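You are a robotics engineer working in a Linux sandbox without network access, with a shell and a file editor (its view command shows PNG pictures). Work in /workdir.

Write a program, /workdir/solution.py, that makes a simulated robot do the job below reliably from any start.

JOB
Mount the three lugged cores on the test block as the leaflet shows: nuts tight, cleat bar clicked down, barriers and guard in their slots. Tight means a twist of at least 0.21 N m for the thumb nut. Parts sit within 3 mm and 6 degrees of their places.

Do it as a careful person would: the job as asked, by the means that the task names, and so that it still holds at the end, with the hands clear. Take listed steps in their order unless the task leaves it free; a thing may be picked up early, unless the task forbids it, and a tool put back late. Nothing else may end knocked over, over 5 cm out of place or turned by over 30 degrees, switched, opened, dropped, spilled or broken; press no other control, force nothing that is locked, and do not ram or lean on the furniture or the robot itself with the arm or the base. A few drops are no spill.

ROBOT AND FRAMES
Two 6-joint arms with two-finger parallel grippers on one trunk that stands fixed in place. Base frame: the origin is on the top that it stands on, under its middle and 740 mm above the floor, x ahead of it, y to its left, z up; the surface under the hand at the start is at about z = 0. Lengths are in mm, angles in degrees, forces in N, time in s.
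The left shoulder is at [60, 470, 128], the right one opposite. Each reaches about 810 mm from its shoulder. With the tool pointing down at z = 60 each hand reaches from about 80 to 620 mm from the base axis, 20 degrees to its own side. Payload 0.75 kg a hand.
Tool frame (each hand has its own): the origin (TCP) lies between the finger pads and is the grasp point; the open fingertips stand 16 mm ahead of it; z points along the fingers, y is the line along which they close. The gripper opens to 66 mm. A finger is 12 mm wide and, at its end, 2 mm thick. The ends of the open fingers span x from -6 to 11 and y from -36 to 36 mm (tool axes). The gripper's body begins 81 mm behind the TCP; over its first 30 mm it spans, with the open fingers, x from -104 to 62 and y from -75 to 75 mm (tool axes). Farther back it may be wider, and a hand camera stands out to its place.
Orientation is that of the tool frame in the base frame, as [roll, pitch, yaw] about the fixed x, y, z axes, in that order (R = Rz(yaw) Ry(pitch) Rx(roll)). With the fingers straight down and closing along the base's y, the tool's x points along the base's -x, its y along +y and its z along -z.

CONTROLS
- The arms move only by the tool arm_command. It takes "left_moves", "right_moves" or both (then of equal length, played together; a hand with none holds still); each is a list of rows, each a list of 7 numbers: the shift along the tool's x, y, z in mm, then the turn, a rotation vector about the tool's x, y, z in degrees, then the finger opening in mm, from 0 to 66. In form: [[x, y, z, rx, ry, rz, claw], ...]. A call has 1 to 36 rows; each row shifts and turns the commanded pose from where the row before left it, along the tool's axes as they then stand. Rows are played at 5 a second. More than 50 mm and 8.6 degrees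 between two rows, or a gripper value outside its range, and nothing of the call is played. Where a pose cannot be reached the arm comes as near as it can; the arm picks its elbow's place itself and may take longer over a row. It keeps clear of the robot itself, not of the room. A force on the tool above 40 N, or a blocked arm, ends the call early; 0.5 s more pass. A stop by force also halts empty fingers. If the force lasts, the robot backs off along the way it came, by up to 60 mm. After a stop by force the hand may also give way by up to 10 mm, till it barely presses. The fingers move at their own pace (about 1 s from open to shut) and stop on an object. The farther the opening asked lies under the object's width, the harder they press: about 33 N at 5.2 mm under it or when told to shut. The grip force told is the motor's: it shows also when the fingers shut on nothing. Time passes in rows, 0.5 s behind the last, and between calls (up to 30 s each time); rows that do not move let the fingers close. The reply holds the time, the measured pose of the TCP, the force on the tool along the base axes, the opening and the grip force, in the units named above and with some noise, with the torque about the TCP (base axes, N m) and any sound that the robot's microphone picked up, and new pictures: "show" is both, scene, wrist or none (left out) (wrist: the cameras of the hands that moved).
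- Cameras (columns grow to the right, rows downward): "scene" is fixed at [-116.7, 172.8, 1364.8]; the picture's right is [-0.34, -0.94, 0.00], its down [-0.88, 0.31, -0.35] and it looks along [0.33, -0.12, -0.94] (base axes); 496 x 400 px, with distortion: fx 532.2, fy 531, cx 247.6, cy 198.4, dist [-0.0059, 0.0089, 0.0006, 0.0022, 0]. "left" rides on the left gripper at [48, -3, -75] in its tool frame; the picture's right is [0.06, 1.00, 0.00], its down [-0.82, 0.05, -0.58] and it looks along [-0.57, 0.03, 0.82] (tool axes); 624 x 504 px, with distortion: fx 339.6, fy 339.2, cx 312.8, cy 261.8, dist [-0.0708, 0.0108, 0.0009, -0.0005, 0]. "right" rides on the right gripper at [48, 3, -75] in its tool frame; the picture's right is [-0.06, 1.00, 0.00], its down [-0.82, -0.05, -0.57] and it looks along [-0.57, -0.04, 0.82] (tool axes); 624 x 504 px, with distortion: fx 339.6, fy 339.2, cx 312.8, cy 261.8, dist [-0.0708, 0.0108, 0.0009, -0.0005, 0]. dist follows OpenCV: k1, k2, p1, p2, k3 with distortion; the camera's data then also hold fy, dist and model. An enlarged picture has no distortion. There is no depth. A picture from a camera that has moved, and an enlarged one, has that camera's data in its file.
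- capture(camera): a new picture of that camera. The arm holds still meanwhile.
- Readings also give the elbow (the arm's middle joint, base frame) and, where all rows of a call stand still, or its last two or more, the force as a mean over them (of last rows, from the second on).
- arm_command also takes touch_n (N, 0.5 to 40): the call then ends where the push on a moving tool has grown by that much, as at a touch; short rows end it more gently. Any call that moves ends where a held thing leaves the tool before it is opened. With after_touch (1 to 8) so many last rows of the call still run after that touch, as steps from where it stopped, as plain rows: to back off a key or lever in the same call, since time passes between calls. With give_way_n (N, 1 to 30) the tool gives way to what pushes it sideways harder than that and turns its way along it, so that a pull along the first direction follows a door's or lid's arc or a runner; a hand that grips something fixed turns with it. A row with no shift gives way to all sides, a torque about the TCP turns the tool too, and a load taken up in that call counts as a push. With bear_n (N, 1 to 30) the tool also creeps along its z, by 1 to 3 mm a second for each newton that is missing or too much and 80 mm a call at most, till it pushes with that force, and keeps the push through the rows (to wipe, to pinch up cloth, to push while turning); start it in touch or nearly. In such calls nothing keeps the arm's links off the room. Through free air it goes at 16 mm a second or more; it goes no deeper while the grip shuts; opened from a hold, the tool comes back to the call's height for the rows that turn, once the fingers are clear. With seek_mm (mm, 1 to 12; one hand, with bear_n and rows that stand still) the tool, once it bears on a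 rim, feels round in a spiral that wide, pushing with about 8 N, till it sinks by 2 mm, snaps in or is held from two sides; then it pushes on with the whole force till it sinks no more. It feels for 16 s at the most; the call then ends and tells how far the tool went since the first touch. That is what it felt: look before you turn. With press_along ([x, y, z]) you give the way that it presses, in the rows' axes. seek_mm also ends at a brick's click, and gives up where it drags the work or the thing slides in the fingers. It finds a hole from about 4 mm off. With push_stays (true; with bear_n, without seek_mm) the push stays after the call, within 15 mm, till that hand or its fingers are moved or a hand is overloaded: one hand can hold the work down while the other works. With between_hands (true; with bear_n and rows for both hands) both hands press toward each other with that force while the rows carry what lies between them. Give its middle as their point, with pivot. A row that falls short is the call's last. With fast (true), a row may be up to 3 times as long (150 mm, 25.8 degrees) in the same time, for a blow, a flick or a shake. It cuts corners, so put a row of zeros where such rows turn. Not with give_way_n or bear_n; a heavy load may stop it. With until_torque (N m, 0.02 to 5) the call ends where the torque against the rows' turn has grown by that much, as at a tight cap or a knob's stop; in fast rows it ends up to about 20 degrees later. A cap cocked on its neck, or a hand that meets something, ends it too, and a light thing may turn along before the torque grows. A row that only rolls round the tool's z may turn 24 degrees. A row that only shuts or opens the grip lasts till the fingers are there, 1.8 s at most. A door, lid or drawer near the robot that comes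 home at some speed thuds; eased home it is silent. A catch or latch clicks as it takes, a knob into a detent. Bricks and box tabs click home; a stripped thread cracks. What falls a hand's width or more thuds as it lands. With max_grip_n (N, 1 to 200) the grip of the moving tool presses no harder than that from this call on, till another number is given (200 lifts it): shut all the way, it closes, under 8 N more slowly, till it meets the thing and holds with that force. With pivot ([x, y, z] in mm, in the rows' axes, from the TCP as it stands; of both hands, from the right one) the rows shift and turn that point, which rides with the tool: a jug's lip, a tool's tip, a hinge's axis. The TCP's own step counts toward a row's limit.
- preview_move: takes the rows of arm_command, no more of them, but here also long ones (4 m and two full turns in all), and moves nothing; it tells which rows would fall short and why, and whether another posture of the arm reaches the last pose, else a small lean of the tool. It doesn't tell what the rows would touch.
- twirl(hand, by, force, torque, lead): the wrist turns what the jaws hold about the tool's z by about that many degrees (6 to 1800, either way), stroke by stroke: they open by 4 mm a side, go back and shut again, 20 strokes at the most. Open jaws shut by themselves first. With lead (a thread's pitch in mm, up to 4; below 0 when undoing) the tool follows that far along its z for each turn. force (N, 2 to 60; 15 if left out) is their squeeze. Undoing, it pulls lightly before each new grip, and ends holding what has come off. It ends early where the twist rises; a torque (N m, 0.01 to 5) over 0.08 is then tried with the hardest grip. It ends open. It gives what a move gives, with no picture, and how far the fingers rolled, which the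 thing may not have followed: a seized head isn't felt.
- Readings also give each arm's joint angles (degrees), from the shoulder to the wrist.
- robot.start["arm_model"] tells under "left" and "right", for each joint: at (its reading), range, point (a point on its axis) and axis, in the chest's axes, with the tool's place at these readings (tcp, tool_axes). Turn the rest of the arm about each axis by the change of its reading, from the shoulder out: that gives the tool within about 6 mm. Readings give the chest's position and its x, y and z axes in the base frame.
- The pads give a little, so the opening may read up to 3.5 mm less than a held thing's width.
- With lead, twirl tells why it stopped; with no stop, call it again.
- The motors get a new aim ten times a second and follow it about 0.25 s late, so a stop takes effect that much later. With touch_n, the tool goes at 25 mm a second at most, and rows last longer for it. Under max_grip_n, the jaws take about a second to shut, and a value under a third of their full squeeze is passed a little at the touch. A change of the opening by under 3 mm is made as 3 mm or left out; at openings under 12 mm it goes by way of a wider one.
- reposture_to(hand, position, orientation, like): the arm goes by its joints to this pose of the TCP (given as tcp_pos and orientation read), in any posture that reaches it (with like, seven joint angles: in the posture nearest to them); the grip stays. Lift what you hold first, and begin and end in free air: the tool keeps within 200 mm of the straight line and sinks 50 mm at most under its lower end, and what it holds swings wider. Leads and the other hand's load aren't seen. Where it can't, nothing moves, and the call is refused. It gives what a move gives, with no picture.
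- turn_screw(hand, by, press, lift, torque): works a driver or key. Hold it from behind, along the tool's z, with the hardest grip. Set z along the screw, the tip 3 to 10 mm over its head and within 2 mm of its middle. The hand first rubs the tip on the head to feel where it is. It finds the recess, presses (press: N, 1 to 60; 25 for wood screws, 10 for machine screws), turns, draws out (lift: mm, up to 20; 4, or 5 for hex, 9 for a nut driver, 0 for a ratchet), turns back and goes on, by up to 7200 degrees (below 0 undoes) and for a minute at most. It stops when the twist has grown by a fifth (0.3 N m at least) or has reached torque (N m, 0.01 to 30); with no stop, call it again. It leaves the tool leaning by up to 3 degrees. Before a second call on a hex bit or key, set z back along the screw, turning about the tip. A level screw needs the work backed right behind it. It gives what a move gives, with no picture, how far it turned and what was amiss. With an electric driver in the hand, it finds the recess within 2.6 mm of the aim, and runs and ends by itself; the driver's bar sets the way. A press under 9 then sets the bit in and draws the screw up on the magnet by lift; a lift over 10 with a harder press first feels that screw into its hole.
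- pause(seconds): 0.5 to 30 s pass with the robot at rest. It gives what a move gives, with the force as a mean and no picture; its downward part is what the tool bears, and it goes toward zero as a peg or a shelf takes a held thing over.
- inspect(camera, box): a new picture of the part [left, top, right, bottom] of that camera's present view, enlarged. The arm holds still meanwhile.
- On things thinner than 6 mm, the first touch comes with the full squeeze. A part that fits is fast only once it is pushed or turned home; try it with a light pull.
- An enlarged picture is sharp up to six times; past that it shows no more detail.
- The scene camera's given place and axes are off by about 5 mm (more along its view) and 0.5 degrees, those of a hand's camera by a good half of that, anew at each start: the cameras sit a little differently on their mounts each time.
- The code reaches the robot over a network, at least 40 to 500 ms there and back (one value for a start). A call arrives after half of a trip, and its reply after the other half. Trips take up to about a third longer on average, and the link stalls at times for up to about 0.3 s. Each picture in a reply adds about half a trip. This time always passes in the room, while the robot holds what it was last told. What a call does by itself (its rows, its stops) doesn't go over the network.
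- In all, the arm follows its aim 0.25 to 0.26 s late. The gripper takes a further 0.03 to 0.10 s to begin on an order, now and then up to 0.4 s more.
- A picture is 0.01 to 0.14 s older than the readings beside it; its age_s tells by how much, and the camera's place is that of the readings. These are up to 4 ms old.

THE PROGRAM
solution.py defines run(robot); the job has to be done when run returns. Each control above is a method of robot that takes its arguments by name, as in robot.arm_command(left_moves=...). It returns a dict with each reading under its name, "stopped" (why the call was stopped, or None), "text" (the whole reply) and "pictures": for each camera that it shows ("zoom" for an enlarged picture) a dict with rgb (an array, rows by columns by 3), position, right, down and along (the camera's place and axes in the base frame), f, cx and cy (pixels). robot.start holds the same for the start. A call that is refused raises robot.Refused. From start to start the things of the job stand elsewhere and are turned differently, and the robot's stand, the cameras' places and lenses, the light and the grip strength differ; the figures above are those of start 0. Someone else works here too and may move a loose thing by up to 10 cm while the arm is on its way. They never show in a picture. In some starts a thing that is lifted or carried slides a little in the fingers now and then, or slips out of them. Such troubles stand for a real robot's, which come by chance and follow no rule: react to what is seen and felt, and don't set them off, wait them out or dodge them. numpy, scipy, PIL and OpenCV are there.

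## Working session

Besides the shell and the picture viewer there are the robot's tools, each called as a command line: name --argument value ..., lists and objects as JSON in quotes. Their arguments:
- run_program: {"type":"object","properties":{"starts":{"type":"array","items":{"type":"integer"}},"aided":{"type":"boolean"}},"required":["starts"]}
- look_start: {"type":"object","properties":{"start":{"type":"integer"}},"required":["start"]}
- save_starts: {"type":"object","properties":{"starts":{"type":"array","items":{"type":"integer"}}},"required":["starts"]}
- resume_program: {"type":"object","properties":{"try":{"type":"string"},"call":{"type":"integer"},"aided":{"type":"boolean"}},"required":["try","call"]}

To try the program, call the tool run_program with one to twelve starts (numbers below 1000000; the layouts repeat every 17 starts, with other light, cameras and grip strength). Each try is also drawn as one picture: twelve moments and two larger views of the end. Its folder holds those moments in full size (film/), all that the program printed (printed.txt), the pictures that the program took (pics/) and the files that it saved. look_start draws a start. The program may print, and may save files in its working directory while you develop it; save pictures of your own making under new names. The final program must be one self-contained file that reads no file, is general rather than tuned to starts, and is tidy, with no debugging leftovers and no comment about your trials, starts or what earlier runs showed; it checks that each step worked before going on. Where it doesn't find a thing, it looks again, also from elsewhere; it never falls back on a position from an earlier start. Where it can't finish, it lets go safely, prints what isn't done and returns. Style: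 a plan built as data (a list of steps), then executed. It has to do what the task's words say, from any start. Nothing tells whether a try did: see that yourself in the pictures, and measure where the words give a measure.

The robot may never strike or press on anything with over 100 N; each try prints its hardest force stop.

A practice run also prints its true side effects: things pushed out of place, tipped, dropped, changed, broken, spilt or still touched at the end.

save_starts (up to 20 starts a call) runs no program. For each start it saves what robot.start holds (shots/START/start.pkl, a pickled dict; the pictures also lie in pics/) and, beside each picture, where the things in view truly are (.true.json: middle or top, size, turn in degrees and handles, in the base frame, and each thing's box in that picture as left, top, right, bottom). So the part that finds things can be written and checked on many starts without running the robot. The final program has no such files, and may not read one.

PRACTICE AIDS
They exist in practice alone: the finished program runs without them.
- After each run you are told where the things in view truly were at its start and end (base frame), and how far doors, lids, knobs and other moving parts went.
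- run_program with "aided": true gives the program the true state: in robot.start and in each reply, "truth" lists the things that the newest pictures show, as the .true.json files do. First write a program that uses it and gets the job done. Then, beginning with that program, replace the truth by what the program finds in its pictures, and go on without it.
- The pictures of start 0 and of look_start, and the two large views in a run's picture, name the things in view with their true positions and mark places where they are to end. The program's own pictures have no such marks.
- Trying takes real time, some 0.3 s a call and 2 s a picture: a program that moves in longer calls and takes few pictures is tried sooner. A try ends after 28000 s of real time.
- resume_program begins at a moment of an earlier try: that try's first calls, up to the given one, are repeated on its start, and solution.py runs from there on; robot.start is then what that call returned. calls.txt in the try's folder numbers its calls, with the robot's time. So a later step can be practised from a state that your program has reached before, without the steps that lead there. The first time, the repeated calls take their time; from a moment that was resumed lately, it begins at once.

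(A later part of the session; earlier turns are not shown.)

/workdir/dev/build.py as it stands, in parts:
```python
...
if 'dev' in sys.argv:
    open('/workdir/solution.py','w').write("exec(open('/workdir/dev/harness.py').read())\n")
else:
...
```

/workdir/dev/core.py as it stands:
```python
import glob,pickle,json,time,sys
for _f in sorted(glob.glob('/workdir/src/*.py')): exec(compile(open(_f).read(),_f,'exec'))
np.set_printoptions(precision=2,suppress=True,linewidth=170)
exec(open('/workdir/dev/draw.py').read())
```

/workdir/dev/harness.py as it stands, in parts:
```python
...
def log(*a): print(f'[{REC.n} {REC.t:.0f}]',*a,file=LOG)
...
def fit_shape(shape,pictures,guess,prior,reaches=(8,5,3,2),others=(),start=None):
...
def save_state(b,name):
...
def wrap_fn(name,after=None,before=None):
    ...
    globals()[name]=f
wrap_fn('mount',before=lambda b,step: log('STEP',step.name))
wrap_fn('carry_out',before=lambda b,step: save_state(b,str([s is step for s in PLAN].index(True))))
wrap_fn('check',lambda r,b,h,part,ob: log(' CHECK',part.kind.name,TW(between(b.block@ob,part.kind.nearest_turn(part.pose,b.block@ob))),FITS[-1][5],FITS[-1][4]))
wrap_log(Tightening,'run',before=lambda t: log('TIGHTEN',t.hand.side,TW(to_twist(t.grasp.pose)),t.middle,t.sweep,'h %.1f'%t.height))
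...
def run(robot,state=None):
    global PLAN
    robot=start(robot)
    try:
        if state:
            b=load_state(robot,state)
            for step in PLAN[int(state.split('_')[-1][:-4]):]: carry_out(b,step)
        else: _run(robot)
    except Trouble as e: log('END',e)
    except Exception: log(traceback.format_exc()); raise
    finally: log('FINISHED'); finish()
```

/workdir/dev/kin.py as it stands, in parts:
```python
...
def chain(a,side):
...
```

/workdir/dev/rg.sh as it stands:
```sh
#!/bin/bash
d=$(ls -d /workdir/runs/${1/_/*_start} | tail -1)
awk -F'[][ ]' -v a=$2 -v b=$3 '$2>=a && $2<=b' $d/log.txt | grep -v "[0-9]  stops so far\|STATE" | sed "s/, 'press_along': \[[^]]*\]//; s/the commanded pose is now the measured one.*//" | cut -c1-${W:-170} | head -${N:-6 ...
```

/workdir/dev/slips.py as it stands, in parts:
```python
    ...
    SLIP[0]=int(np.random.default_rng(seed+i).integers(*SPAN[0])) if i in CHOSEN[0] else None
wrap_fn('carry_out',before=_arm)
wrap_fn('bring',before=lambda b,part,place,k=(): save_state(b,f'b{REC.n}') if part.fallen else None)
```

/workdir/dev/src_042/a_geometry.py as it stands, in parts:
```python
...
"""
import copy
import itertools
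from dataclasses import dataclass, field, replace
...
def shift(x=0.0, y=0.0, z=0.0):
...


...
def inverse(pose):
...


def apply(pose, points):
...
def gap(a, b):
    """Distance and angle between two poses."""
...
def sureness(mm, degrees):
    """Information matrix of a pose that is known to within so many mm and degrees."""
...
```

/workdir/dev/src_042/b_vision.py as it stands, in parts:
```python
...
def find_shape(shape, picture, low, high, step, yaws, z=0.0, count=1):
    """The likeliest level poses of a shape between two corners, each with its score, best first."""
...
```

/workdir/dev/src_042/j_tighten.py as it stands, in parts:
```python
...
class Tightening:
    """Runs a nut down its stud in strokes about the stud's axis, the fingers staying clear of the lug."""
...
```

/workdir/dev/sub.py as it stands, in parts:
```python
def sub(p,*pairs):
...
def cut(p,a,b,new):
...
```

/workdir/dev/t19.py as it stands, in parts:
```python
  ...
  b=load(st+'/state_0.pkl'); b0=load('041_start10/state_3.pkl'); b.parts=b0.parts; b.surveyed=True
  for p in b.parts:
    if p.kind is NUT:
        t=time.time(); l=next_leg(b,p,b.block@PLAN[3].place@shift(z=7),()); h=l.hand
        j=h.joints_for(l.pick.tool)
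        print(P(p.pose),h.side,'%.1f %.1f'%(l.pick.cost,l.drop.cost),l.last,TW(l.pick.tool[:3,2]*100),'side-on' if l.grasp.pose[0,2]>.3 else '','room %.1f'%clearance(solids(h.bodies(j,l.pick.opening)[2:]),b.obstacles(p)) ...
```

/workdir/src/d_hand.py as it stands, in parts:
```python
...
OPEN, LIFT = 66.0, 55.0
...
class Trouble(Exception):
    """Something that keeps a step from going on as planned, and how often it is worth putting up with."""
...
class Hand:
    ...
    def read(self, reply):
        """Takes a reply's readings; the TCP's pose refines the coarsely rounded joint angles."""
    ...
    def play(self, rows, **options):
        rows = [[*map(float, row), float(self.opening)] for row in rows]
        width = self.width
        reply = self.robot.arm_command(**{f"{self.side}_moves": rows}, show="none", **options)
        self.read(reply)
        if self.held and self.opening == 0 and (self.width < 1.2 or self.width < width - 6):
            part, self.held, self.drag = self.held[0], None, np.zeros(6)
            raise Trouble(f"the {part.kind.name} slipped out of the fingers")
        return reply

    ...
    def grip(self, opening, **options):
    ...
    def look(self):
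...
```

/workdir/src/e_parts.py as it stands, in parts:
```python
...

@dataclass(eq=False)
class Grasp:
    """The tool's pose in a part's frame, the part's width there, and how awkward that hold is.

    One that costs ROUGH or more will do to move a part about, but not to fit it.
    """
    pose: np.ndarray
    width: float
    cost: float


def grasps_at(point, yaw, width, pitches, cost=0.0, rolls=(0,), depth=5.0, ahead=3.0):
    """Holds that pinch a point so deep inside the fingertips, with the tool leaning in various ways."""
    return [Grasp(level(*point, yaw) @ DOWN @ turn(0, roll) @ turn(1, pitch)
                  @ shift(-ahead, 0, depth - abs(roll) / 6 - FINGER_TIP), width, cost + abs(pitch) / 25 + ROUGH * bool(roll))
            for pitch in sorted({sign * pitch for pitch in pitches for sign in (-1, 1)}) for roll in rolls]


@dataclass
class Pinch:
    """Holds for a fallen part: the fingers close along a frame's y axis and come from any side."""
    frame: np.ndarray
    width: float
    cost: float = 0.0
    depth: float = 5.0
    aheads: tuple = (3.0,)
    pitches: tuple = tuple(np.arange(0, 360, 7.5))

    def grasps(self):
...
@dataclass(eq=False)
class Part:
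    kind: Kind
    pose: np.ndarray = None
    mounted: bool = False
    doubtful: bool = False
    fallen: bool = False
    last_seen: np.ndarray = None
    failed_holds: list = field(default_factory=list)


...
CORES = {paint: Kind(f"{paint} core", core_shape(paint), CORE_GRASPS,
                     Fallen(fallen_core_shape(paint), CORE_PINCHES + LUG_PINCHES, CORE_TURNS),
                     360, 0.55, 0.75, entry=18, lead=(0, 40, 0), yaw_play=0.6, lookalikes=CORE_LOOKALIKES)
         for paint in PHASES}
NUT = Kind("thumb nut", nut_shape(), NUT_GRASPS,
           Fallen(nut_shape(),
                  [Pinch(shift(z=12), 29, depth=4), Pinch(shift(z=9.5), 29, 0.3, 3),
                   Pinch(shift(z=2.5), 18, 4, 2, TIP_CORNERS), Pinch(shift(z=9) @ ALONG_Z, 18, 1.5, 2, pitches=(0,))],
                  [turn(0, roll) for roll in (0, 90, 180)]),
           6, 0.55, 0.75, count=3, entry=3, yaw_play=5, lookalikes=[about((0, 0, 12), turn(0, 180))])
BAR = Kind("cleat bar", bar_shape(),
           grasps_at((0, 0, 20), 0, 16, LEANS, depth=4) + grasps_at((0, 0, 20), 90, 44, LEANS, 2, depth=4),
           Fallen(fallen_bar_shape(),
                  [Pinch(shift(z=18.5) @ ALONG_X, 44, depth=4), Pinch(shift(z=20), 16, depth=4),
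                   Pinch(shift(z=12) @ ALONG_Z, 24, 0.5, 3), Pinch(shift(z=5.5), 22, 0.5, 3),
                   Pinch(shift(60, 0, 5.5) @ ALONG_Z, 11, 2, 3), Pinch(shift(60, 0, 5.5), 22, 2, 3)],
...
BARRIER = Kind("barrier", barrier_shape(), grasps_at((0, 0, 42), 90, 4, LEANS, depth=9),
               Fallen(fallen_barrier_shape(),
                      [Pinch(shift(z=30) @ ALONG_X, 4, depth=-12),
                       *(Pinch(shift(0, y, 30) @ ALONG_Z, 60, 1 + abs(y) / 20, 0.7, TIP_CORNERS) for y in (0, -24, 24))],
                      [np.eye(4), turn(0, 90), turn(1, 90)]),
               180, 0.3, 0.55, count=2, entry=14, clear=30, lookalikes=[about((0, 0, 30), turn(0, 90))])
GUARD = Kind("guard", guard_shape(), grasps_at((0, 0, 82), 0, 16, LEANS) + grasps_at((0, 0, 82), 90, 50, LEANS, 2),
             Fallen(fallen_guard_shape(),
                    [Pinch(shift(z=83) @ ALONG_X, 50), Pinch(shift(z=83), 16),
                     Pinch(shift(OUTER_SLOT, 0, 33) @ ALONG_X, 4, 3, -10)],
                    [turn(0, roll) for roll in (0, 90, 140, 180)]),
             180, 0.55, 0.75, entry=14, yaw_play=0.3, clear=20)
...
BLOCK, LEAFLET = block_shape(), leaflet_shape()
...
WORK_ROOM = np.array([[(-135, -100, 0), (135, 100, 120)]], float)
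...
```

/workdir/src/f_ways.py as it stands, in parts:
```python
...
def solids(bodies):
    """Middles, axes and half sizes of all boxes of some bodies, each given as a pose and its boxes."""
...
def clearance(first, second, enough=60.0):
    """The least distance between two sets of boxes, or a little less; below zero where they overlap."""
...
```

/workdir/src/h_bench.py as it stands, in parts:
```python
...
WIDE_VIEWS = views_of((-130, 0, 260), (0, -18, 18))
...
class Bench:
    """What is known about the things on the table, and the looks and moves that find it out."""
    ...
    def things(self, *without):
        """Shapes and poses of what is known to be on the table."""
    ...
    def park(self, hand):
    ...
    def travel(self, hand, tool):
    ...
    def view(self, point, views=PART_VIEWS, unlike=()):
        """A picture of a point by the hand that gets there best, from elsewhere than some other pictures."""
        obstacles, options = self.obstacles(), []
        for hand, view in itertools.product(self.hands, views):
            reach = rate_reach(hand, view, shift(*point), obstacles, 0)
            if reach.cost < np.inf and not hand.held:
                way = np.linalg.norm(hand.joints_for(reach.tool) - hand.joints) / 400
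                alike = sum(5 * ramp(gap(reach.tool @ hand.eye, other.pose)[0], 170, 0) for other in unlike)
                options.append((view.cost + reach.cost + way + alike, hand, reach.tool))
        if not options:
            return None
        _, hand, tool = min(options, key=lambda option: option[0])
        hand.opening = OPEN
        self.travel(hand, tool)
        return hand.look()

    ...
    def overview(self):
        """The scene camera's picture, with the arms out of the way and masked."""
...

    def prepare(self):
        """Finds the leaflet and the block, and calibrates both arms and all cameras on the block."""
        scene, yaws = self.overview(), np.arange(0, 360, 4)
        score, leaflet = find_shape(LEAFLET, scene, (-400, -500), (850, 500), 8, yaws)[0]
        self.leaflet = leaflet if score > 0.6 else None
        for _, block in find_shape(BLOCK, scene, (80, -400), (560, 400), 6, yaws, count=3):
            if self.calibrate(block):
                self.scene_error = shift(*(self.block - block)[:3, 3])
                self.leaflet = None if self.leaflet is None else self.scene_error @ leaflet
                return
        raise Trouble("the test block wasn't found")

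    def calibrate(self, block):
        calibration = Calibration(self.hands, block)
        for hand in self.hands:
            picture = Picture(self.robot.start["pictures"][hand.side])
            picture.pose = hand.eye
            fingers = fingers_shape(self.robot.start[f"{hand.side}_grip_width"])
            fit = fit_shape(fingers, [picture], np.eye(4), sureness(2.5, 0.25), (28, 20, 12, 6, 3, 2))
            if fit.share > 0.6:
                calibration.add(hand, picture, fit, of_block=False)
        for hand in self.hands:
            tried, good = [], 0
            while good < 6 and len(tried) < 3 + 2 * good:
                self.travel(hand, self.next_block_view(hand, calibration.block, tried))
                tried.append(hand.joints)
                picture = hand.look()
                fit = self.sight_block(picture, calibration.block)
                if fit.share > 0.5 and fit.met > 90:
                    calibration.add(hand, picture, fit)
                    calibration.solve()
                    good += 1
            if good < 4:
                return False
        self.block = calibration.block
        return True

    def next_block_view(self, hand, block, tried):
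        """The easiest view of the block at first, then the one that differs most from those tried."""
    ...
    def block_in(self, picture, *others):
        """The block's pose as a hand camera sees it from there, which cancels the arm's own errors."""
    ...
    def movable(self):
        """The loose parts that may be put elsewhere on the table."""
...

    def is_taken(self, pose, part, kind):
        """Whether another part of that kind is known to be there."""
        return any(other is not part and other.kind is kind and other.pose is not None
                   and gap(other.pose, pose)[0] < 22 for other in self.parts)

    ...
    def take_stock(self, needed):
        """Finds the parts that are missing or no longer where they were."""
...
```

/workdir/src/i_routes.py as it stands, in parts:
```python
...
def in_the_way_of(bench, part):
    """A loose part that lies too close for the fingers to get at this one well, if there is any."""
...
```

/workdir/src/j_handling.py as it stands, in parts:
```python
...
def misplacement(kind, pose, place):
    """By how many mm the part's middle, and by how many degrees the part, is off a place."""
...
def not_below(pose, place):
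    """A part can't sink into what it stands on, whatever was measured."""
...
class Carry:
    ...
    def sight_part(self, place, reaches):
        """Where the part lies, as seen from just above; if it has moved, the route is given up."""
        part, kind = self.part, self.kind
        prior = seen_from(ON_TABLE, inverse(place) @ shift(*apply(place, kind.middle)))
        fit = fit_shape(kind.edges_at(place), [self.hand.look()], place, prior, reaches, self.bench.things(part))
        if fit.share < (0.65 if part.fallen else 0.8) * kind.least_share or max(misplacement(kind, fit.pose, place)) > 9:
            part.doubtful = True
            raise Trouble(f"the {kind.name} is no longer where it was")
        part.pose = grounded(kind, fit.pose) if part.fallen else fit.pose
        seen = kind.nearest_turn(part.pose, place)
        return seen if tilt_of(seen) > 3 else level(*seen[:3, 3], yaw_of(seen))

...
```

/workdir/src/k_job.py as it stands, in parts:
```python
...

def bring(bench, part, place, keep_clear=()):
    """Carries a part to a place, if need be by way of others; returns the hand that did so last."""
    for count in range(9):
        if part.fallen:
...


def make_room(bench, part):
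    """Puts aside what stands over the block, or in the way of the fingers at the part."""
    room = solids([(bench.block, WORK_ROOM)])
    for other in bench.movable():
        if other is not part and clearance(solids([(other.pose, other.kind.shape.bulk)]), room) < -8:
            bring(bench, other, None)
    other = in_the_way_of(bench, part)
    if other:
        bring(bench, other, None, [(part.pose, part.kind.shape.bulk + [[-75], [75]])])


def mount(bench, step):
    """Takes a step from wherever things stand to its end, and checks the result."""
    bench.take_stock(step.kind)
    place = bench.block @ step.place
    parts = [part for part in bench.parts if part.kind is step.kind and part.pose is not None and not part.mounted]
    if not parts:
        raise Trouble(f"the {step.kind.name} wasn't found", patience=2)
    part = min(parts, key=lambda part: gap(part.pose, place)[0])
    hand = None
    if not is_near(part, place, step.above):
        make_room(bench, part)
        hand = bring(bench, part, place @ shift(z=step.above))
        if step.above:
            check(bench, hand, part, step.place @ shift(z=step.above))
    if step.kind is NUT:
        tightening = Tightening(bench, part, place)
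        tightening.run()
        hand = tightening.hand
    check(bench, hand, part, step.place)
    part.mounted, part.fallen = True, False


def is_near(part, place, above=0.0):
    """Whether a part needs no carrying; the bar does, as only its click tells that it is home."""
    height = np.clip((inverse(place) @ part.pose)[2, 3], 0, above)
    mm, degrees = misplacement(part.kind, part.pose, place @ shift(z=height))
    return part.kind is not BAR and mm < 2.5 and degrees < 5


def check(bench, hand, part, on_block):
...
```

```bash
cd /workdir; dev/rg.sh 046_27 645 700 | cut -c1-200; python3 dev/sm.py 046 900 | head -30
```

```text
[645 1664]  part (0.7 -0.5 0.2 0.2 -0.3 -0.2) 118 118
[647 1666]  part (-0.2 0.1 0.4 0.1 -0.2 0.1) 121 121
[650 1670]  settled 2 el 95 (0.2 0.3 -1.2) (0.4 -0.0 0.0)
[651 1672]  lowered -0.2 True F [1.3, -1.1, 4.4]
[655 1678]  hold (0.9 0.0 1.5 -0.2 0.2 -0.0) 72 72 w 15.3
[657 1684]  hold (0.9 0.0 1.5 -0.2 0.2 -0.0) 74 74 w 15.3
[657 1684]    block (0.2 0.2 0.1 -0.0 0.0 0.0) 11 14 part off (1.9 -2.9 55.0 0.2 0.2 -0.6)
[659 1686]  hold (0.9 0.0 1.5 -0.2 0.2 -0.0) 73 74 w 15.3
[659 1686]    block (0.0 0.2 -0.1 -0.0 -0.0 -0.0) 23 27 part off (-1.9 4.6 29.9 0.2 0.2 0.5)
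[662 1696]  ASIDE bias (-0.5 0.0 1.5 0.0 -0.1 -0.0) 94 94 block (0.4 0.4 -1.1 0.2 -0.1 0.1) 131 146 pic 661
[664 1697]  hold (0.9 0.0 1.5 -0.2 0.2 -0.0) 74 74 w 15.3
[664 1697]    block (0.2 0.4 -0.1 -0.0 0.0 0.0) 19 22 part off (-0.8 -0.4 21.9 -0.1 -0.1 0.4)
[670 1707]  settled 6 el 60 (-0.1 -0.4 0.3) (-0.1 0.3 -0.0)
[672 1710]  GO_IN False (6.0 2.0 15.5 0.5 -1.2 0.2) F [3.0, -8.7, 11.4]
[675 1712]  hold (0.9 0.0 1.5 -0.2 0.2 -0.0) 71 72 w 15.3
[675 1712]    block (-0.3 -0.0 -0.3 0.0 0.0 -0.0) 3 3 part off (1.0 1.5 30.1 0.0 -0.1 0.4)
[678 1722]  ASIDE bias (-1.3 0.1 2.6 0.1 0.5 -0.1) 92 92 block (0.5 0.1 -1.0 0.2 -0.1 0.1) 134 147 pic 677
[680 1724]  hold (0.9 0.0 1.5 -0.2 0.2 -0.0) 71 72 w 15.3
[680 1724]    block (0.1 0.3 -0.2 -0.0 0.0 0.0) 16 19 part off (-0.8 -0.7 20.6 -0.3 0.0 0.2)
[689 1738]  settled 9 el 61 (0.5 0.6 -1.3) (-0.3 0.7 -0.1)
[692 1742]  lowered 10.0 True F [-0.5, 7.3, 18.3]
[693 1742]  hold (3.1 0.1 7.8 0.2 1.5 0.2) 17 71 slid 77 77 w 15.3
[693 1742]    block (-0.2 0.6 -0.4 0.0 -0.0 0.0) 17 17 part off (-0.9 0.8 3.1 0.1 1.0 -0.1)
[693 1742]  GO_IN True (-0.9 0.8 3.1 0.1 1.0 -0.1) F [-0.5, 7.3, 18.3]
[697 1750]  CHECK guard (0.4 0.6 0.0 0.1 0.1 -0.0) 106 106
[698 1755] FINISHED
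046_start10 |red@31 L+ |yell@97 Lr+ R+ |blue@154 Lr+ R+ |nut@217 R+ T |nut@321 R+ T |nut@422 R+ T |clea@525 R+ |barr@559 R+ |barr@592 R+ |guar@628 L+
046_start27 |red@29 L+ |yell@88 Lr+ R+ |blue@147 Lr+ R+ |nut@207 R+ T |nut@315 R+ T |nut@425 R+ T |clea@538 R+ |barr@572 R+ |barr@607 R+ |guar@641 L-+
046_start44 |red@29 L+ |yell@168 Lr+ R+ |blue@227 Lr+ R+ |nut@293 R+ T |nut@404 R+ T |nut@508 R+ T |clea@617 R+ |barr@653 R+ |barr@690 R+ |guar@725 L+
046_start61 |red@30 L [STOP85] <85:the red core slipped out of the fingers> |red@87 L+ |yell@131 Lr+ R+ |blue@191 Lr+ R+ |nut@255 R+ T |nut@362 R+ T |nut@476 R+ T |clea@593 R+ |barr@628 R+ |barr@663 R+ |guar@699 L+
```

```bash
cd /workdir; dev/rg.sh 046_44 29 130 | cut -c1-170 | head -60
```

```text
[29 92] cal right 534 595 (-0.1 -0.4 0.1 0.1 -0.1 -0.0)
[29 92] calibrated True (228.0 -99.7 0.0 | -89.9 t0.0) from (234.0 -100.0 0.0 | -91.0 t0.0) (0.1 0.1 -0.1 0.2 -0.3 1.4) (-0.5 -0.3 -0.2 1.3 -0.3 0.8)
[29 92] STEP red core on its stud
[33 105] spot guard (412.0 200.0 0.0 | 74.0 t0.0) -> (410.1 198.3 0.4 | 72.4 t0.2) [(126, 126), (126, 126), (80, 130)]
[36 112] spot holder (368.0 -381.3 0.0 | 39.0 t0.0) -> None [(2, 132)]
[38 115] spot holder (300.0 -332.0 0.0 | 83.0 t0.0) -> (281.0 -330.9 0.9 | 95.2 t0.6) [(29, 127), (94, 127), (42, 127)]
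[40 117] spot barrier (283.7 -360.8 12.6 | 95.2 t0.6) -> (284.1 -359.6 12.4 | 95.2 t0.4) [(46, 55)]
[42 120] spot barrier (278.3 -301.1 13.2 | 95.2 t0.6) -> (277.9 -300.9 12.8 | 95.3 t0.5) [(42, 55)]
[44 124] spot cleat bar (194.7 -89.3 0.0 | 95.0 t0.0) -> None [(8, 106), (27, 89), (8, 88)]
[46 127] spot cleat bar (264.0 -81.3 0.0 | 176.0 t0.0) -> None [(9, 112), (8, 89), (14, 74)]
[48 130] spot cleat bar (228.0 -156.0 0.0 | 1.0 t0.0) -> None [(16, 109), (12, 95), (11, 81)]
[50 132] spot cleat bar (261.3 -156.0 0.0 | 2.0 t0.0) -> None [(15, 120), (8, 89), (11, 117)]
[53 141] spot red core (248.0 278.7 0.0 | -4.0 t0.0) -> (253.2 280.4 -0.2 | -5.2 t0.2) [(106, 118), (106, 118), (62, 112), (40, 119), (44, 112)]
[55 147] spot yellow core (517.3 46.7 0.0 | 163.0 t0.0) -> None [(0, 72)]
[57 150] spot yellow core (536.0 109.3 0.0 | -17.0 t0.0) -> None [(0, 116)]
[59 154] spot yellow core (256.0 120.0 0.0 | -48.0 t0.0) -> (254.6 125.7 -0.2 | -53.0 t0.4) [(108, 118), (108, 118), (68, 84), (46, 94), (45, 108)]
[61 158] spot blue core (116.0 268.0 0.0 | 40.0 t0.0) -> (118.2 271.1 -0.4 | 39.6 t0.3) [(108, 108), (108, 108), (72, 72), (43, 75), (44, 108)]
[64 170] spot thumb nut (8.0 -128.0 0.0 | 2.0 t0.0) -> (13.8 -115.4 -0.4 | -4.9 t0.1) [(12, 66), (61, 66)]
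[67 180] spot thumb nut (32.0 -337.3 0.0 | -1.0 t0.0) -> (36.0 -331.8 -1.3 | 1.2 t0.4) [(65, 76), (65, 76)]
[69 184] spot thumb nut (160.0 -122.7 0.0 | 3.0 t0.0) -> None [(0, 3)]
[71 188] spot thumb nut (296.0 -128.0 0.0 | -2.0 t0.0) -> None [(3, 24), (5, 6)]
[73 190] spot thumb nut (296.0 -50.7 0.0 | -2.0 t0.0) -> None [(3, 30), (4, 6)]
[77 197] spot cleat bar (164.0 -54.7 0.0 | 90.0 t0.0) -> None [(15, 36), (16, 40), (11, 34)]
[79 199] spot cleat bar (164.0 -88.0 0.0 | 96.0 t0.0) -> None [(11, 26), (14, 29), (14, 30)]
[82 210] spot cleat bar (308.0 24.0 0.0 | 0.0 t0.0) -> None [(33, 124), (10, 92), (9, 112)]
[84 212] spot cleat bar (342.7 28.0 0.0 | 1.0 t0.0) -> None [(19, 139), (4, 115), (8, 111)]
[87 225] spot thumb nut (81.3 -46.7 0.0 | -2.0 t0.0) -> (81.0 -45.6 -1.3 | 1.4 t0.6) [(64, 76), (64, 76)]
[96 246] spot cleat bar (129.3 440.0 0.0 | 67.0 t0.0) -> None [(9, 157), (10, 166), (11, 146)]
[98 248] spot cleat bar (136.0 460.0 0.0 | 67.0 t0.0) -> None [(6, 157), (9, 147), (10, 153)]
[100 255] spot cleat bar (120.0 406.7 0.0 | 66.0 t0.0) -> None [(13, 172), (7, 178), (18, 146)]
[106 273] spot cleat bar (122.7 500.0 0.0 | 102.0 t0.0) -> None [(7, 160), (10, 174), (14, 178)]
[108 276] spot cleat bar (136.0 448.0 0.0 | 100.0 t0.0) -> None [(11, 156), (8, 119), (35, 148)]
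[111 284] spot cleat bar (169.3 -98.7 0.0 | 93.0 t0.0) -> None [(12, 25), (14, 51), (12, 105)]
[114 296] spot cleat bar (308.0 8.0 0.0 | 0.0 t0.0) -> None [(35, 117), (9, 119), (12, 104)]
[120 316] spot cleat bar (456.0 256.0 0.0 | 74.0 t0.0) -> None [(0, 29)]
[123 326] spot cleat bar (184.0 -96.0 0.0 | 91.0 t0.0) -> None [(23, 90), (26, 90), (11, 70)]
[125 329] spot cleat bar (144.0 -112.0 0.0 | 93.0 t0.0) -> None [(36, 75), (12, 68), (10, 71)]
[128 340] spot cleat bar (324.0 16.0 0.0 | -3.0 t0.0) -> None [(15, 126), (8, 124), (46, 121)]
[130 345] spot cleat bar (508.0 360.0 0.0 | 50.0 t0.0) -> None [(0, 167)]
```

```bash
cd /workdir; dev/rg.sh 043_30 535 600 | cut -c1-190 | head -50
```

```text
[536 1367]  part (0.1 -0.6 0.3 -0.0 0.0 -0.1) 29 50
[538 1369]  part (-0.1 0.5 0.1 -0.0 0.0 0.0) 31 50
[543 1377]  settled 4 el 78 (-0.3 -0.2 -0.5) (0.6 0.0 0.1)
[545 1381]  lowered -0.6 True F [-0.8, -1.2, 2.8]
[552 1396]    block (-0.1 0.3 0.7 -0.2 -0.0 -0.0) 161 186 part off (-3.3 6.2 53.2 0.2 0.7 0.4)
[554 1398]    block (-0.1 0.1 0.6 -0.0 -0.0 -0.1) 106 111 part off (0.9 -3.5 30.3 -0.0 -0.1 0.2)
[557 1408]  ASIDE bias (-0.1 0.1 -0.4 -0.2 0.0 -0.0) 48 53 block (0.3 0.0 0.3 -0.0 -0.1 0.0) 206 243 pic 556
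[559 1409]    block (-0.1 0.3 0.5 -0.1 -0.0 -0.0) 107 112 part off (0.0 -1.8 22.3 0.1 -0.2 -0.2)
[562 1414]  settled 3 el 51 (0.4 0.0 -1.0) (-0.2 -0.2 0.1)
[565 1418]  lowered -0.2 True F [1.7, 1.5, 3.7]
[566 1418]    block (-0.2 0.0 0.3 -0.1 0.1 0.0) 99 118 part off (-0.2 0.5 -0.6 0.1 0.1 -0.4)
[566 1418]  GO_IN True (-0.2 0.5 -0.6 0.1 0.1 -0.4) F [1.7, 1.5, 3.7]
[570 1424]  CHECK barrier (0.5 -0.3 0.6 0.1 -0.6 -0.4) 51 58
[570 1424] STEP barrier between yellow and blue
[573 1434] PICK barrier right grasp (0.0 3.0 49.0 -127.3 127.3 0.0) cost 0.1 1.4 open 26 12 (374.1 -270.3 11.6 | -95.2 t0.6) -> (373.7 -37.8 12.0 | -90.1 t0.0) 
[575 1437] TROUBLE in sight_part : the barrier is no longer where it was
[576 1440] STEP barrier between yellow and blue
[580 1448] spot barrier (374.1 -270.3 11.6 | 84.8 t0.6) -> (373.6 -270.3 11.4 | 84.8 t0.8) [(45, 55)]
[580 1448] PICK barrier right grasp (0.0 2.0 49.3 -123.1 123.1 8.6) cost 0.2 1.5 open 26 12 (373.6 -270.3 11.4 | -95.2 t0.8) -> (373.7 -37.8 12.0 | -90.1 t0.0) 
[582 1451]  part (-0.1 -3.7 0.3 -0.0 -0.0 -0.2) 40 73
[584 1452]  part (0.0 4.2 0.1 -0.0 -0.1 0.3) 39 55
[589 1460]  settled 4 el 112 (0.5 -0.7 -0.4) (0.3 0.2 0.1)
[590 1463]  lowered 0.3 True F [2.6, -0.5, 3.4]
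[596 1473]    block (0.5 -0.4 0.2 -0.0 -0.0 0.0) 163 171 part off (-3.0 0.7 55.3 0.2 -0.2 -0.1)
[598 1475]    block (0.5 -0.6 -0.1 -0.1 -0.1 -0.0) 152 161 part off (0.9 -0.1 32.8 0.1 0.4 -0.4)
```

```bash
cd /workdir/dev; python3 show.py 043_30 536 538 575 582 584 n=3 s=1.5 crop=160,60,470,330
```

```text
(no output)
```

View /workdir/v/a.png

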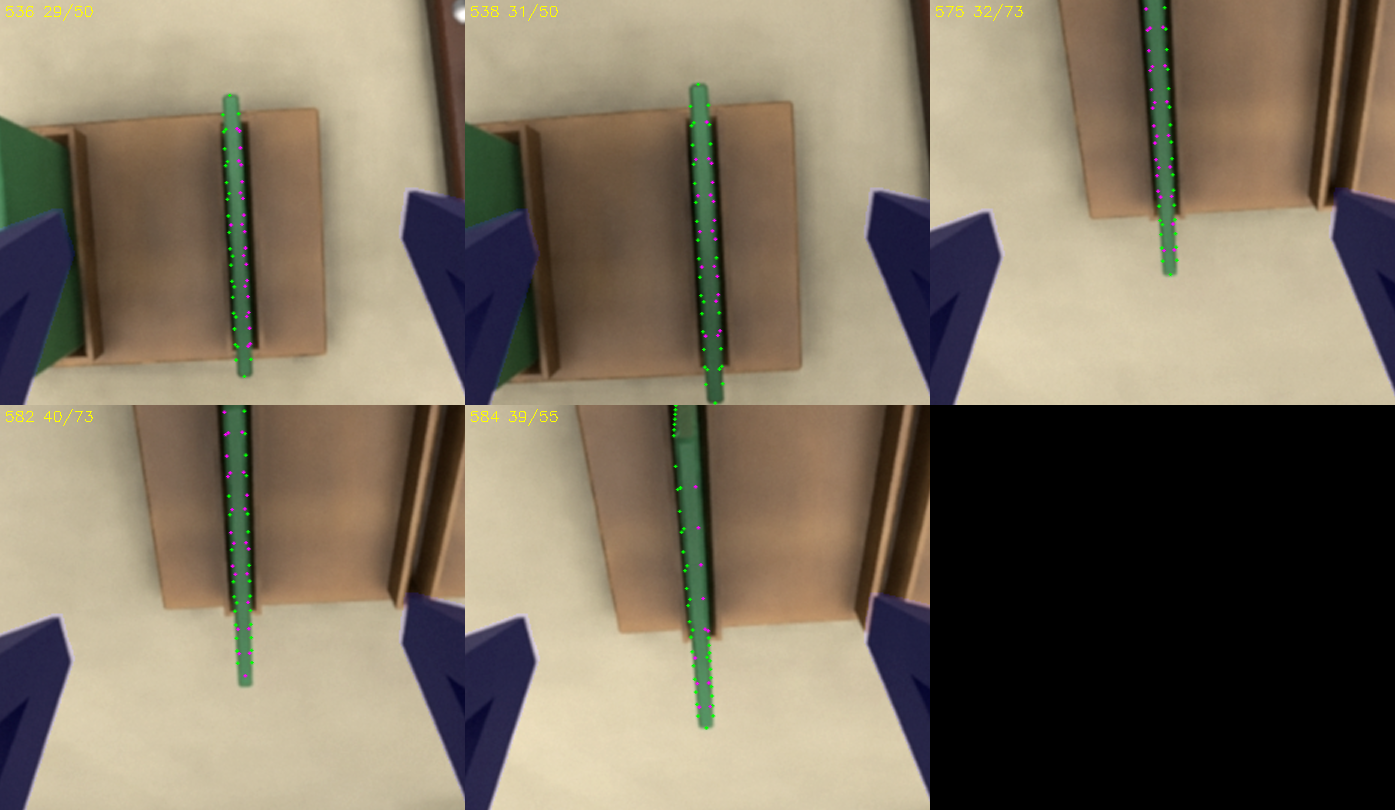

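```bash
cd /workdir; python3 - <<'E'
exec(open('/workdir/dev/sub.py').read())
sub('src/j_handling.py','''        if fit.share < (0.65 if part.fallen else 0.8) * kind.least_share or max(misplacement(kind, fit.pose, place)) > 9:
''','''        least_share = (0.65 if part.fallen or self.edge_on else 0.8) * kind.least_share
        if fit.share < least_share or max(misplacement(kind, fit.pose, place)) > 9:
''')
sub('src/d_hand.py','''        reply = self.robot.arm_command(**{f"{self.side}_moves": rows}, show="none", **options)
''','''        try:
            reply = self.robot.arm_command(**{f"{self.side}_moves": rows}, show="none", **options)
        except self.robot.Refused as refusal:
            raise Trouble(f"a move was refused ({refusal})") from refusal
''')
sub('src/e_parts.py','''class Part:
    kind: Kind
    pose: np.ndarray = None
    mounted: bool = False
''','''class Part:
    """One part: its pose if that is known, and the name of the step that has mounted it, if one has."""
    kind: Kind
    pose: np.ndarray = None
    mounted: str = ""
''')
cut('src/h_bench.py','    def prepare(self):','    def calibrate(self','''    def prepare(self):
        """Finds the leaflet and the block, and calibrates both arms and all cameras on the block."""
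        scene, yaws = self.overview(), np.arange(0, 360, 4)
        score, leaflet = find_shape(LEAFLET, scene, (-400, -500), (850, 500), 8, yaws)[0]
        self.leaflet, self.calm_scene = leaflet if score > 0.6 else None, scene
        from_elsewhere = (self.view((330, y, 0), WIDE_VIEWS) for y in (0, 200, -200))
        for picture in filter(None, itertools.chain([scene], from_elsewhere)):
            for _, block in find_shape(BLOCK, picture, (80, -400), (560, 400), 6, yaws, count=2):
                if self.calibrate(block):
                    self.scene_error = shift(*(self.block - block)[:3, 3] * (picture is scene))
                    self.leaflet = None if self.leaflet is None else self.scene_error @ leaflet
                    return
        raise Trouble("the test block wasn't found", patience=2)

''')
sub('src/h_bench.py','''        if not options:
            raise Trouble(f"the {hand.side} arm can't get a view of the block")
        return max(options, key=lambda option: option[0])[1]
''','''        return max(options, key=lambda option: option[0], default=(0, None))[1]
''','''                self.travel(hand, self.next_block_view(hand, calibration.block, tried))
''','''                tool = self.next_block_view(hand, calibration.block, tried)
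                if tool is None:
                    return False
                self.travel(hand, tool)
''','''    def is_taken(self, pose''','''    def is_over_block(self, part):
        return clearance(solids([(part.pose, part.kind.shape.bulk)]), solids([(self.block, WORK_ROOM)])) < -8

    def is_taken(self, pose''')
cut('src/k_job.py','@dataclass\nclass Step','def bring(','''@dataclass(eq=False)
class Step:
    """One of the leaflet's steps: a kind of part and its place on the block.

    above: how far above that place it is let go. covers: earlier steps whose parts it shuts in.
    """
    name: str
    kind: Kind
    place: np.ndarray
    above: float = 0.0
    covers: tuple = ()


CORE_STEPS = {paint: Step(f"{paint} core on its stud", CORES[paint], shift(x, STUD_Y - LUG_HOLE, SEAT_Z))
              for paint, x in PHASES.items()}
NUT_STEPS = [Step(f"thumb nut tight on the {paint} core", NUT, shift(x, STUD_Y, SEAT_Z + LUG_THICKNESS),
                  above=THREAD_LENGTH, covers=(CORE_STEPS[paint],)) for paint, x in PHASES.items()]
BARRIER_STEPS = (Step("barrier between red and yellow", BARRIER, shift(-INNER_SLOT, STUD_Y, SLOT_FLOOR)),
                 Step("barrier between yellow and blue", BARRIER, shift(INNER_SLOT, STUD_Y, SLOT_FLOOR)))
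PLAN = [*CORE_STEPS.values(),
        *NUT_STEPS,
        Step("cleat bar clicked down", BAR, shift(0, SADDLE_Y, SADDLE_TOP)),
        *BARRIER_STEPS,
        Step("guard in its slots", GUARD, shift(0, STUD_Y, SLOT_FLOOR), covers=BARRIER_STEPS)]
ATTEMPTS = 10


''')
cut('src/k_job.py','def make_room(',None,'''def make_room(bench, part):
    """Puts aside what stands over the block, or in the way of the fingers at the part."""
    for other in bench.movable():
        if other is not part and bench.is_over_block(other):
            bring(bench, other, None)
    other = in_the_way_of(bench, part)
    if other:
        bring(bench, other, None, [(part.pose, part.kind.shape.bulk + [[-75], [75]])])


def is_near(part, place, above=0.0):
    """Whether a part needs no carrying; the bar does, as only its click tells that it is home."""
    height = np.clip((inverse(place) @ part.pose)[2, 3], 0, above)
    mm, degrees = misplacement(part.kind, part.pose, place @ shift(z=height))
    return part.kind is not BAR and mm < 2.5 and degrees < 5


def check(bench, hand, part, on_block):
    """Measures how a part sits on the block, with the hand that has just left it if there is one."""
    if hand:
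        hand.grip(OPEN)
    picture = hand.look() if hand else bench.view(apply(part.pose, part.kind.middle))
    if picture is None:
        raise Trouble(f"neither hand can get a view of the {part.kind.name}", patience=2)
    block = bench.block_in(picture)
    fit = fit_shape(part.kind.shape, [picture], block @ inverse(bench.block) @ part.pose, sureness(1.2, 2),
                    (8, 5, 3, 2), bench.things(part))
    part.pose = not_below(bench.block @ inverse(block) @ fit.pose, bench.block @ on_block)
    mm, degrees = misplacement(part.kind, part.pose, bench.block @ on_block)
    if fit.share < 0.45 or mm > 2.6 or degrees > 5:
        part.doubtful, part.mounted = True, ""
        raise Trouble(f"the {part.kind.name} doesn't sit in its place")


def mount(bench, step):
    """Takes a step from wherever things stand to its end, and checks the result."""
    bench.take_stock(step.kind)
    place = bench.block @ step.place
    parts = [part for part in bench.parts if part.kind is step.kind and part.pose is not None and not part.mounted]
    if not parts:
        raise Trouble(f"the {step.kind.name} wasn't found", patience=2)
    part, hand = min(parts, key=lambda part: gap(part.pose, place)[0]), None
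    if not is_near(part, place, step.above):
        make_room(bench, part)
        if step.covers and bench.is_over_block(part):
            bring(bench, part, None)
        for earlier in step.covers:
            check(bench, None, mounted_by(bench, earlier), earlier.place)
        hand = bring(bench, part, place @ shift(z=step.above))
        if step.above:
            check(bench, hand, part, step.place @ shift(z=step.above))
    if step.kind is NUT:
        tightening = Tightening(bench, part, place)
        tightening.run()
        hand = tightening.hand
    check(bench, hand, part, step.place)
    part.mounted, part.fallen = step.name, False


def mounted_by(bench, step):
    return next((part for part in bench.parts if part.mounted == step.name), None)


def steps_left(bench):
    return [step for step in PLAN if mounted_by(bench, step) is None]


def carry_out(bench):
    """Works at the first step that isn't done, until all are or one of them has had too much trouble."""
    troubles = {step: [] for step in PLAN}
    while left := steps_left(bench):
        try:
            if bench.block is None:
                bench.prepare()
            mount(bench, left[0])
        except Trouble as trouble:
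            so_far = troubles[left[0]]
            so_far.append(str(trouble))
            if len(so_far) == ATTEMPTS or so_far.count(str(trouble)) == trouble.patience:
                raise


def run(robot):
    bench = Bench(robot)
    try:
        carry_out(bench)
    except (Trouble, robot.Refused) as trouble:
        print(f"Stopped: {trouble}. Not done: {'; '.join(step.name for step in steps_left(bench))}.")
    for hand in bench.hands:
        with contextlib.suppress(Trouble):
            bench.park(hand)
''')
sub('src/a_geometry.py','import copy\n','import contextlib\nimport copy\n')
sub('dev/harness.py','''wrap_fn('mount',before=lambda b,step: log('STEP',step.name))
wrap_fn('carry_out',before=lambda b,step: save_state(b,str([s is step for s in PLAN].index(True))))
''','''SEEN=set(); ON_STEP=[]
def _step(b,step):
    if step not in SEEN:
        SEEN.add(step); save_state(b,str(PLAN.index(step)))
        for f in ON_STEP: f(b,step)
    log('STEP',step.name)
wrap_fn('mount',before=_step)
''','''            for step in PLAN[int(state.split('_')[-1][:-4]):]: carry_out(b,step)
''','''            for p in b.parts:
                if p.mounted is True: p.mounted=min((s for s in PLAN if s.kind is p.kind),key=lambda s:gap(b.block@s.place,p.pose)[0]).name
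            carry_out(b)
''')
sub('dev/slips.py',"wrap_fn('carry_out',before=_arm)","ON_STEP.append(_arm)")
E
python3 dev/build.py; awk 'length>120' solution.py | cut -c1-140; python3 -m pyflakes solution.py 2>&1 | head; cat dev/sm.py | head -30
```

```text
2345 lines
        fine = cv2.blur(fine.transpose(1, 2, 0), (3, 3)).transpose(2, 0, 1) - 1e-4 * abs(np.arange(-4, 5))[:, None, None]
            rays = np.vstack([(1.5 * side, min(rays[0, 1], -0.1), 1), rays, (rays[-1, 0], 1.2, 1), (1.5 * side, 1.2, 1)])
                  @ shift(-ahead, 0, depth - abs(roll) / 6 - FINGER_TIP), width, cost + abs(pitch) / 25 + ROUGH * bool(roll))
CORE_LOOKALIKES = [about((0, -32.25, 9), turn(2, yaw) @ turn(1, roll)) for yaw, roll in grid((0, 180), range(0, 360, 30))]
                       *(Pinch(shift(0, y, 30) @ ALONG_Z, 60, 1 + abs(y) / 20, 0.7, TIP_CORNERS) for y in (0, -24, 24))],
                                                                  [(x - 13, STUD_Y - 13, 27), (x + 13, STUD_Y + 13, 33)])])
                     abs(apart[i, j, None] @ other_axes[j])[:, 0] - other_halves[j] - (halves[i, None] @ cosines)[:, 0]])
            cost += 2 * ramp(room, 14, 0) ** 2 + 6 * ramp(room, 0, -2) + 2 * ramp(height_over_table(tool, opening), 1, -1.2)
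        return [pose @ shift(x, 0, SLOT_FLOOR) for pose in holders for x in (-HOLDER_SLOT, HOLDER_SLOT)] + self.block_slots()
        return [(0, slot @ turn(2, yaw) @ rest) for slot in bench.block_slots() for yaw in (0, 180)[:1 + (rest[2, 2] < 0.5)]
python3.13: No module named pyflakes
"""sm.py RUN : one line per step"""
import sys,glob,re
for d in sorted(glob.glob(f'/workdir/runs/{sys.argv[1].replace("_","*_start")}'+('' if '_' in sys.argv[1] else '_start*')),key=lambda s:int(s.split('start')[-1])):
    out=[];cur=''
    for l in open(d+'/log.txt'):
        n,t=re.match(r'\[(\d+) (\d+)\]',l).groups() if l[0]=='[' else ('','')
        b=l.split(']',1)[-1].strip()
        if b.startswith('STEP'):
            nm=b.split()[1] if 'nut' not in b else 'nut'; out.append(f'|{nm[:4]}@{n}')
        elif b.startswith('PICK'): out.append(('L' if ' left ' in b else 'R')+('r' if 'RELAY' in b else ''))
        elif b.startswith('GO_IN'): out[-1]+='+' if 'True' in b else '-'
        elif b.startswith('TIGHTEN'): out.append('T')
        elif b.startswith('TROUBLE'): out.append(f'<{n}:'+b.split(':',1)[1].strip()[:44]+'>')
        elif b.startswith('CHECK'):
            v=[float(x) for x in re.search(r'\((.*?)\)',b).group(1).split()]
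            if 'nut' not in b and (max(map(abs,v[:3]))>1.9 or max(map(abs,v[3:]))>2.5): out.append('chk'+re.search(r'\(.*?\)',b).group(0))
        elif 'STOP' in b and 'until_torque' not in b: out.append(f'[STOP{n}]')
        elif 'heard' in b and 'snap' not in b: out.append(f'[{n} '+b[b.index('heard'):][:20]+']')
        elif b.startswith('Traceback'): out.append('CRASH')
    print(d.split('/')[-1],' '.join(out)[:int(sys.argv[2]) if len(sys.argv)>2 else 900])
```

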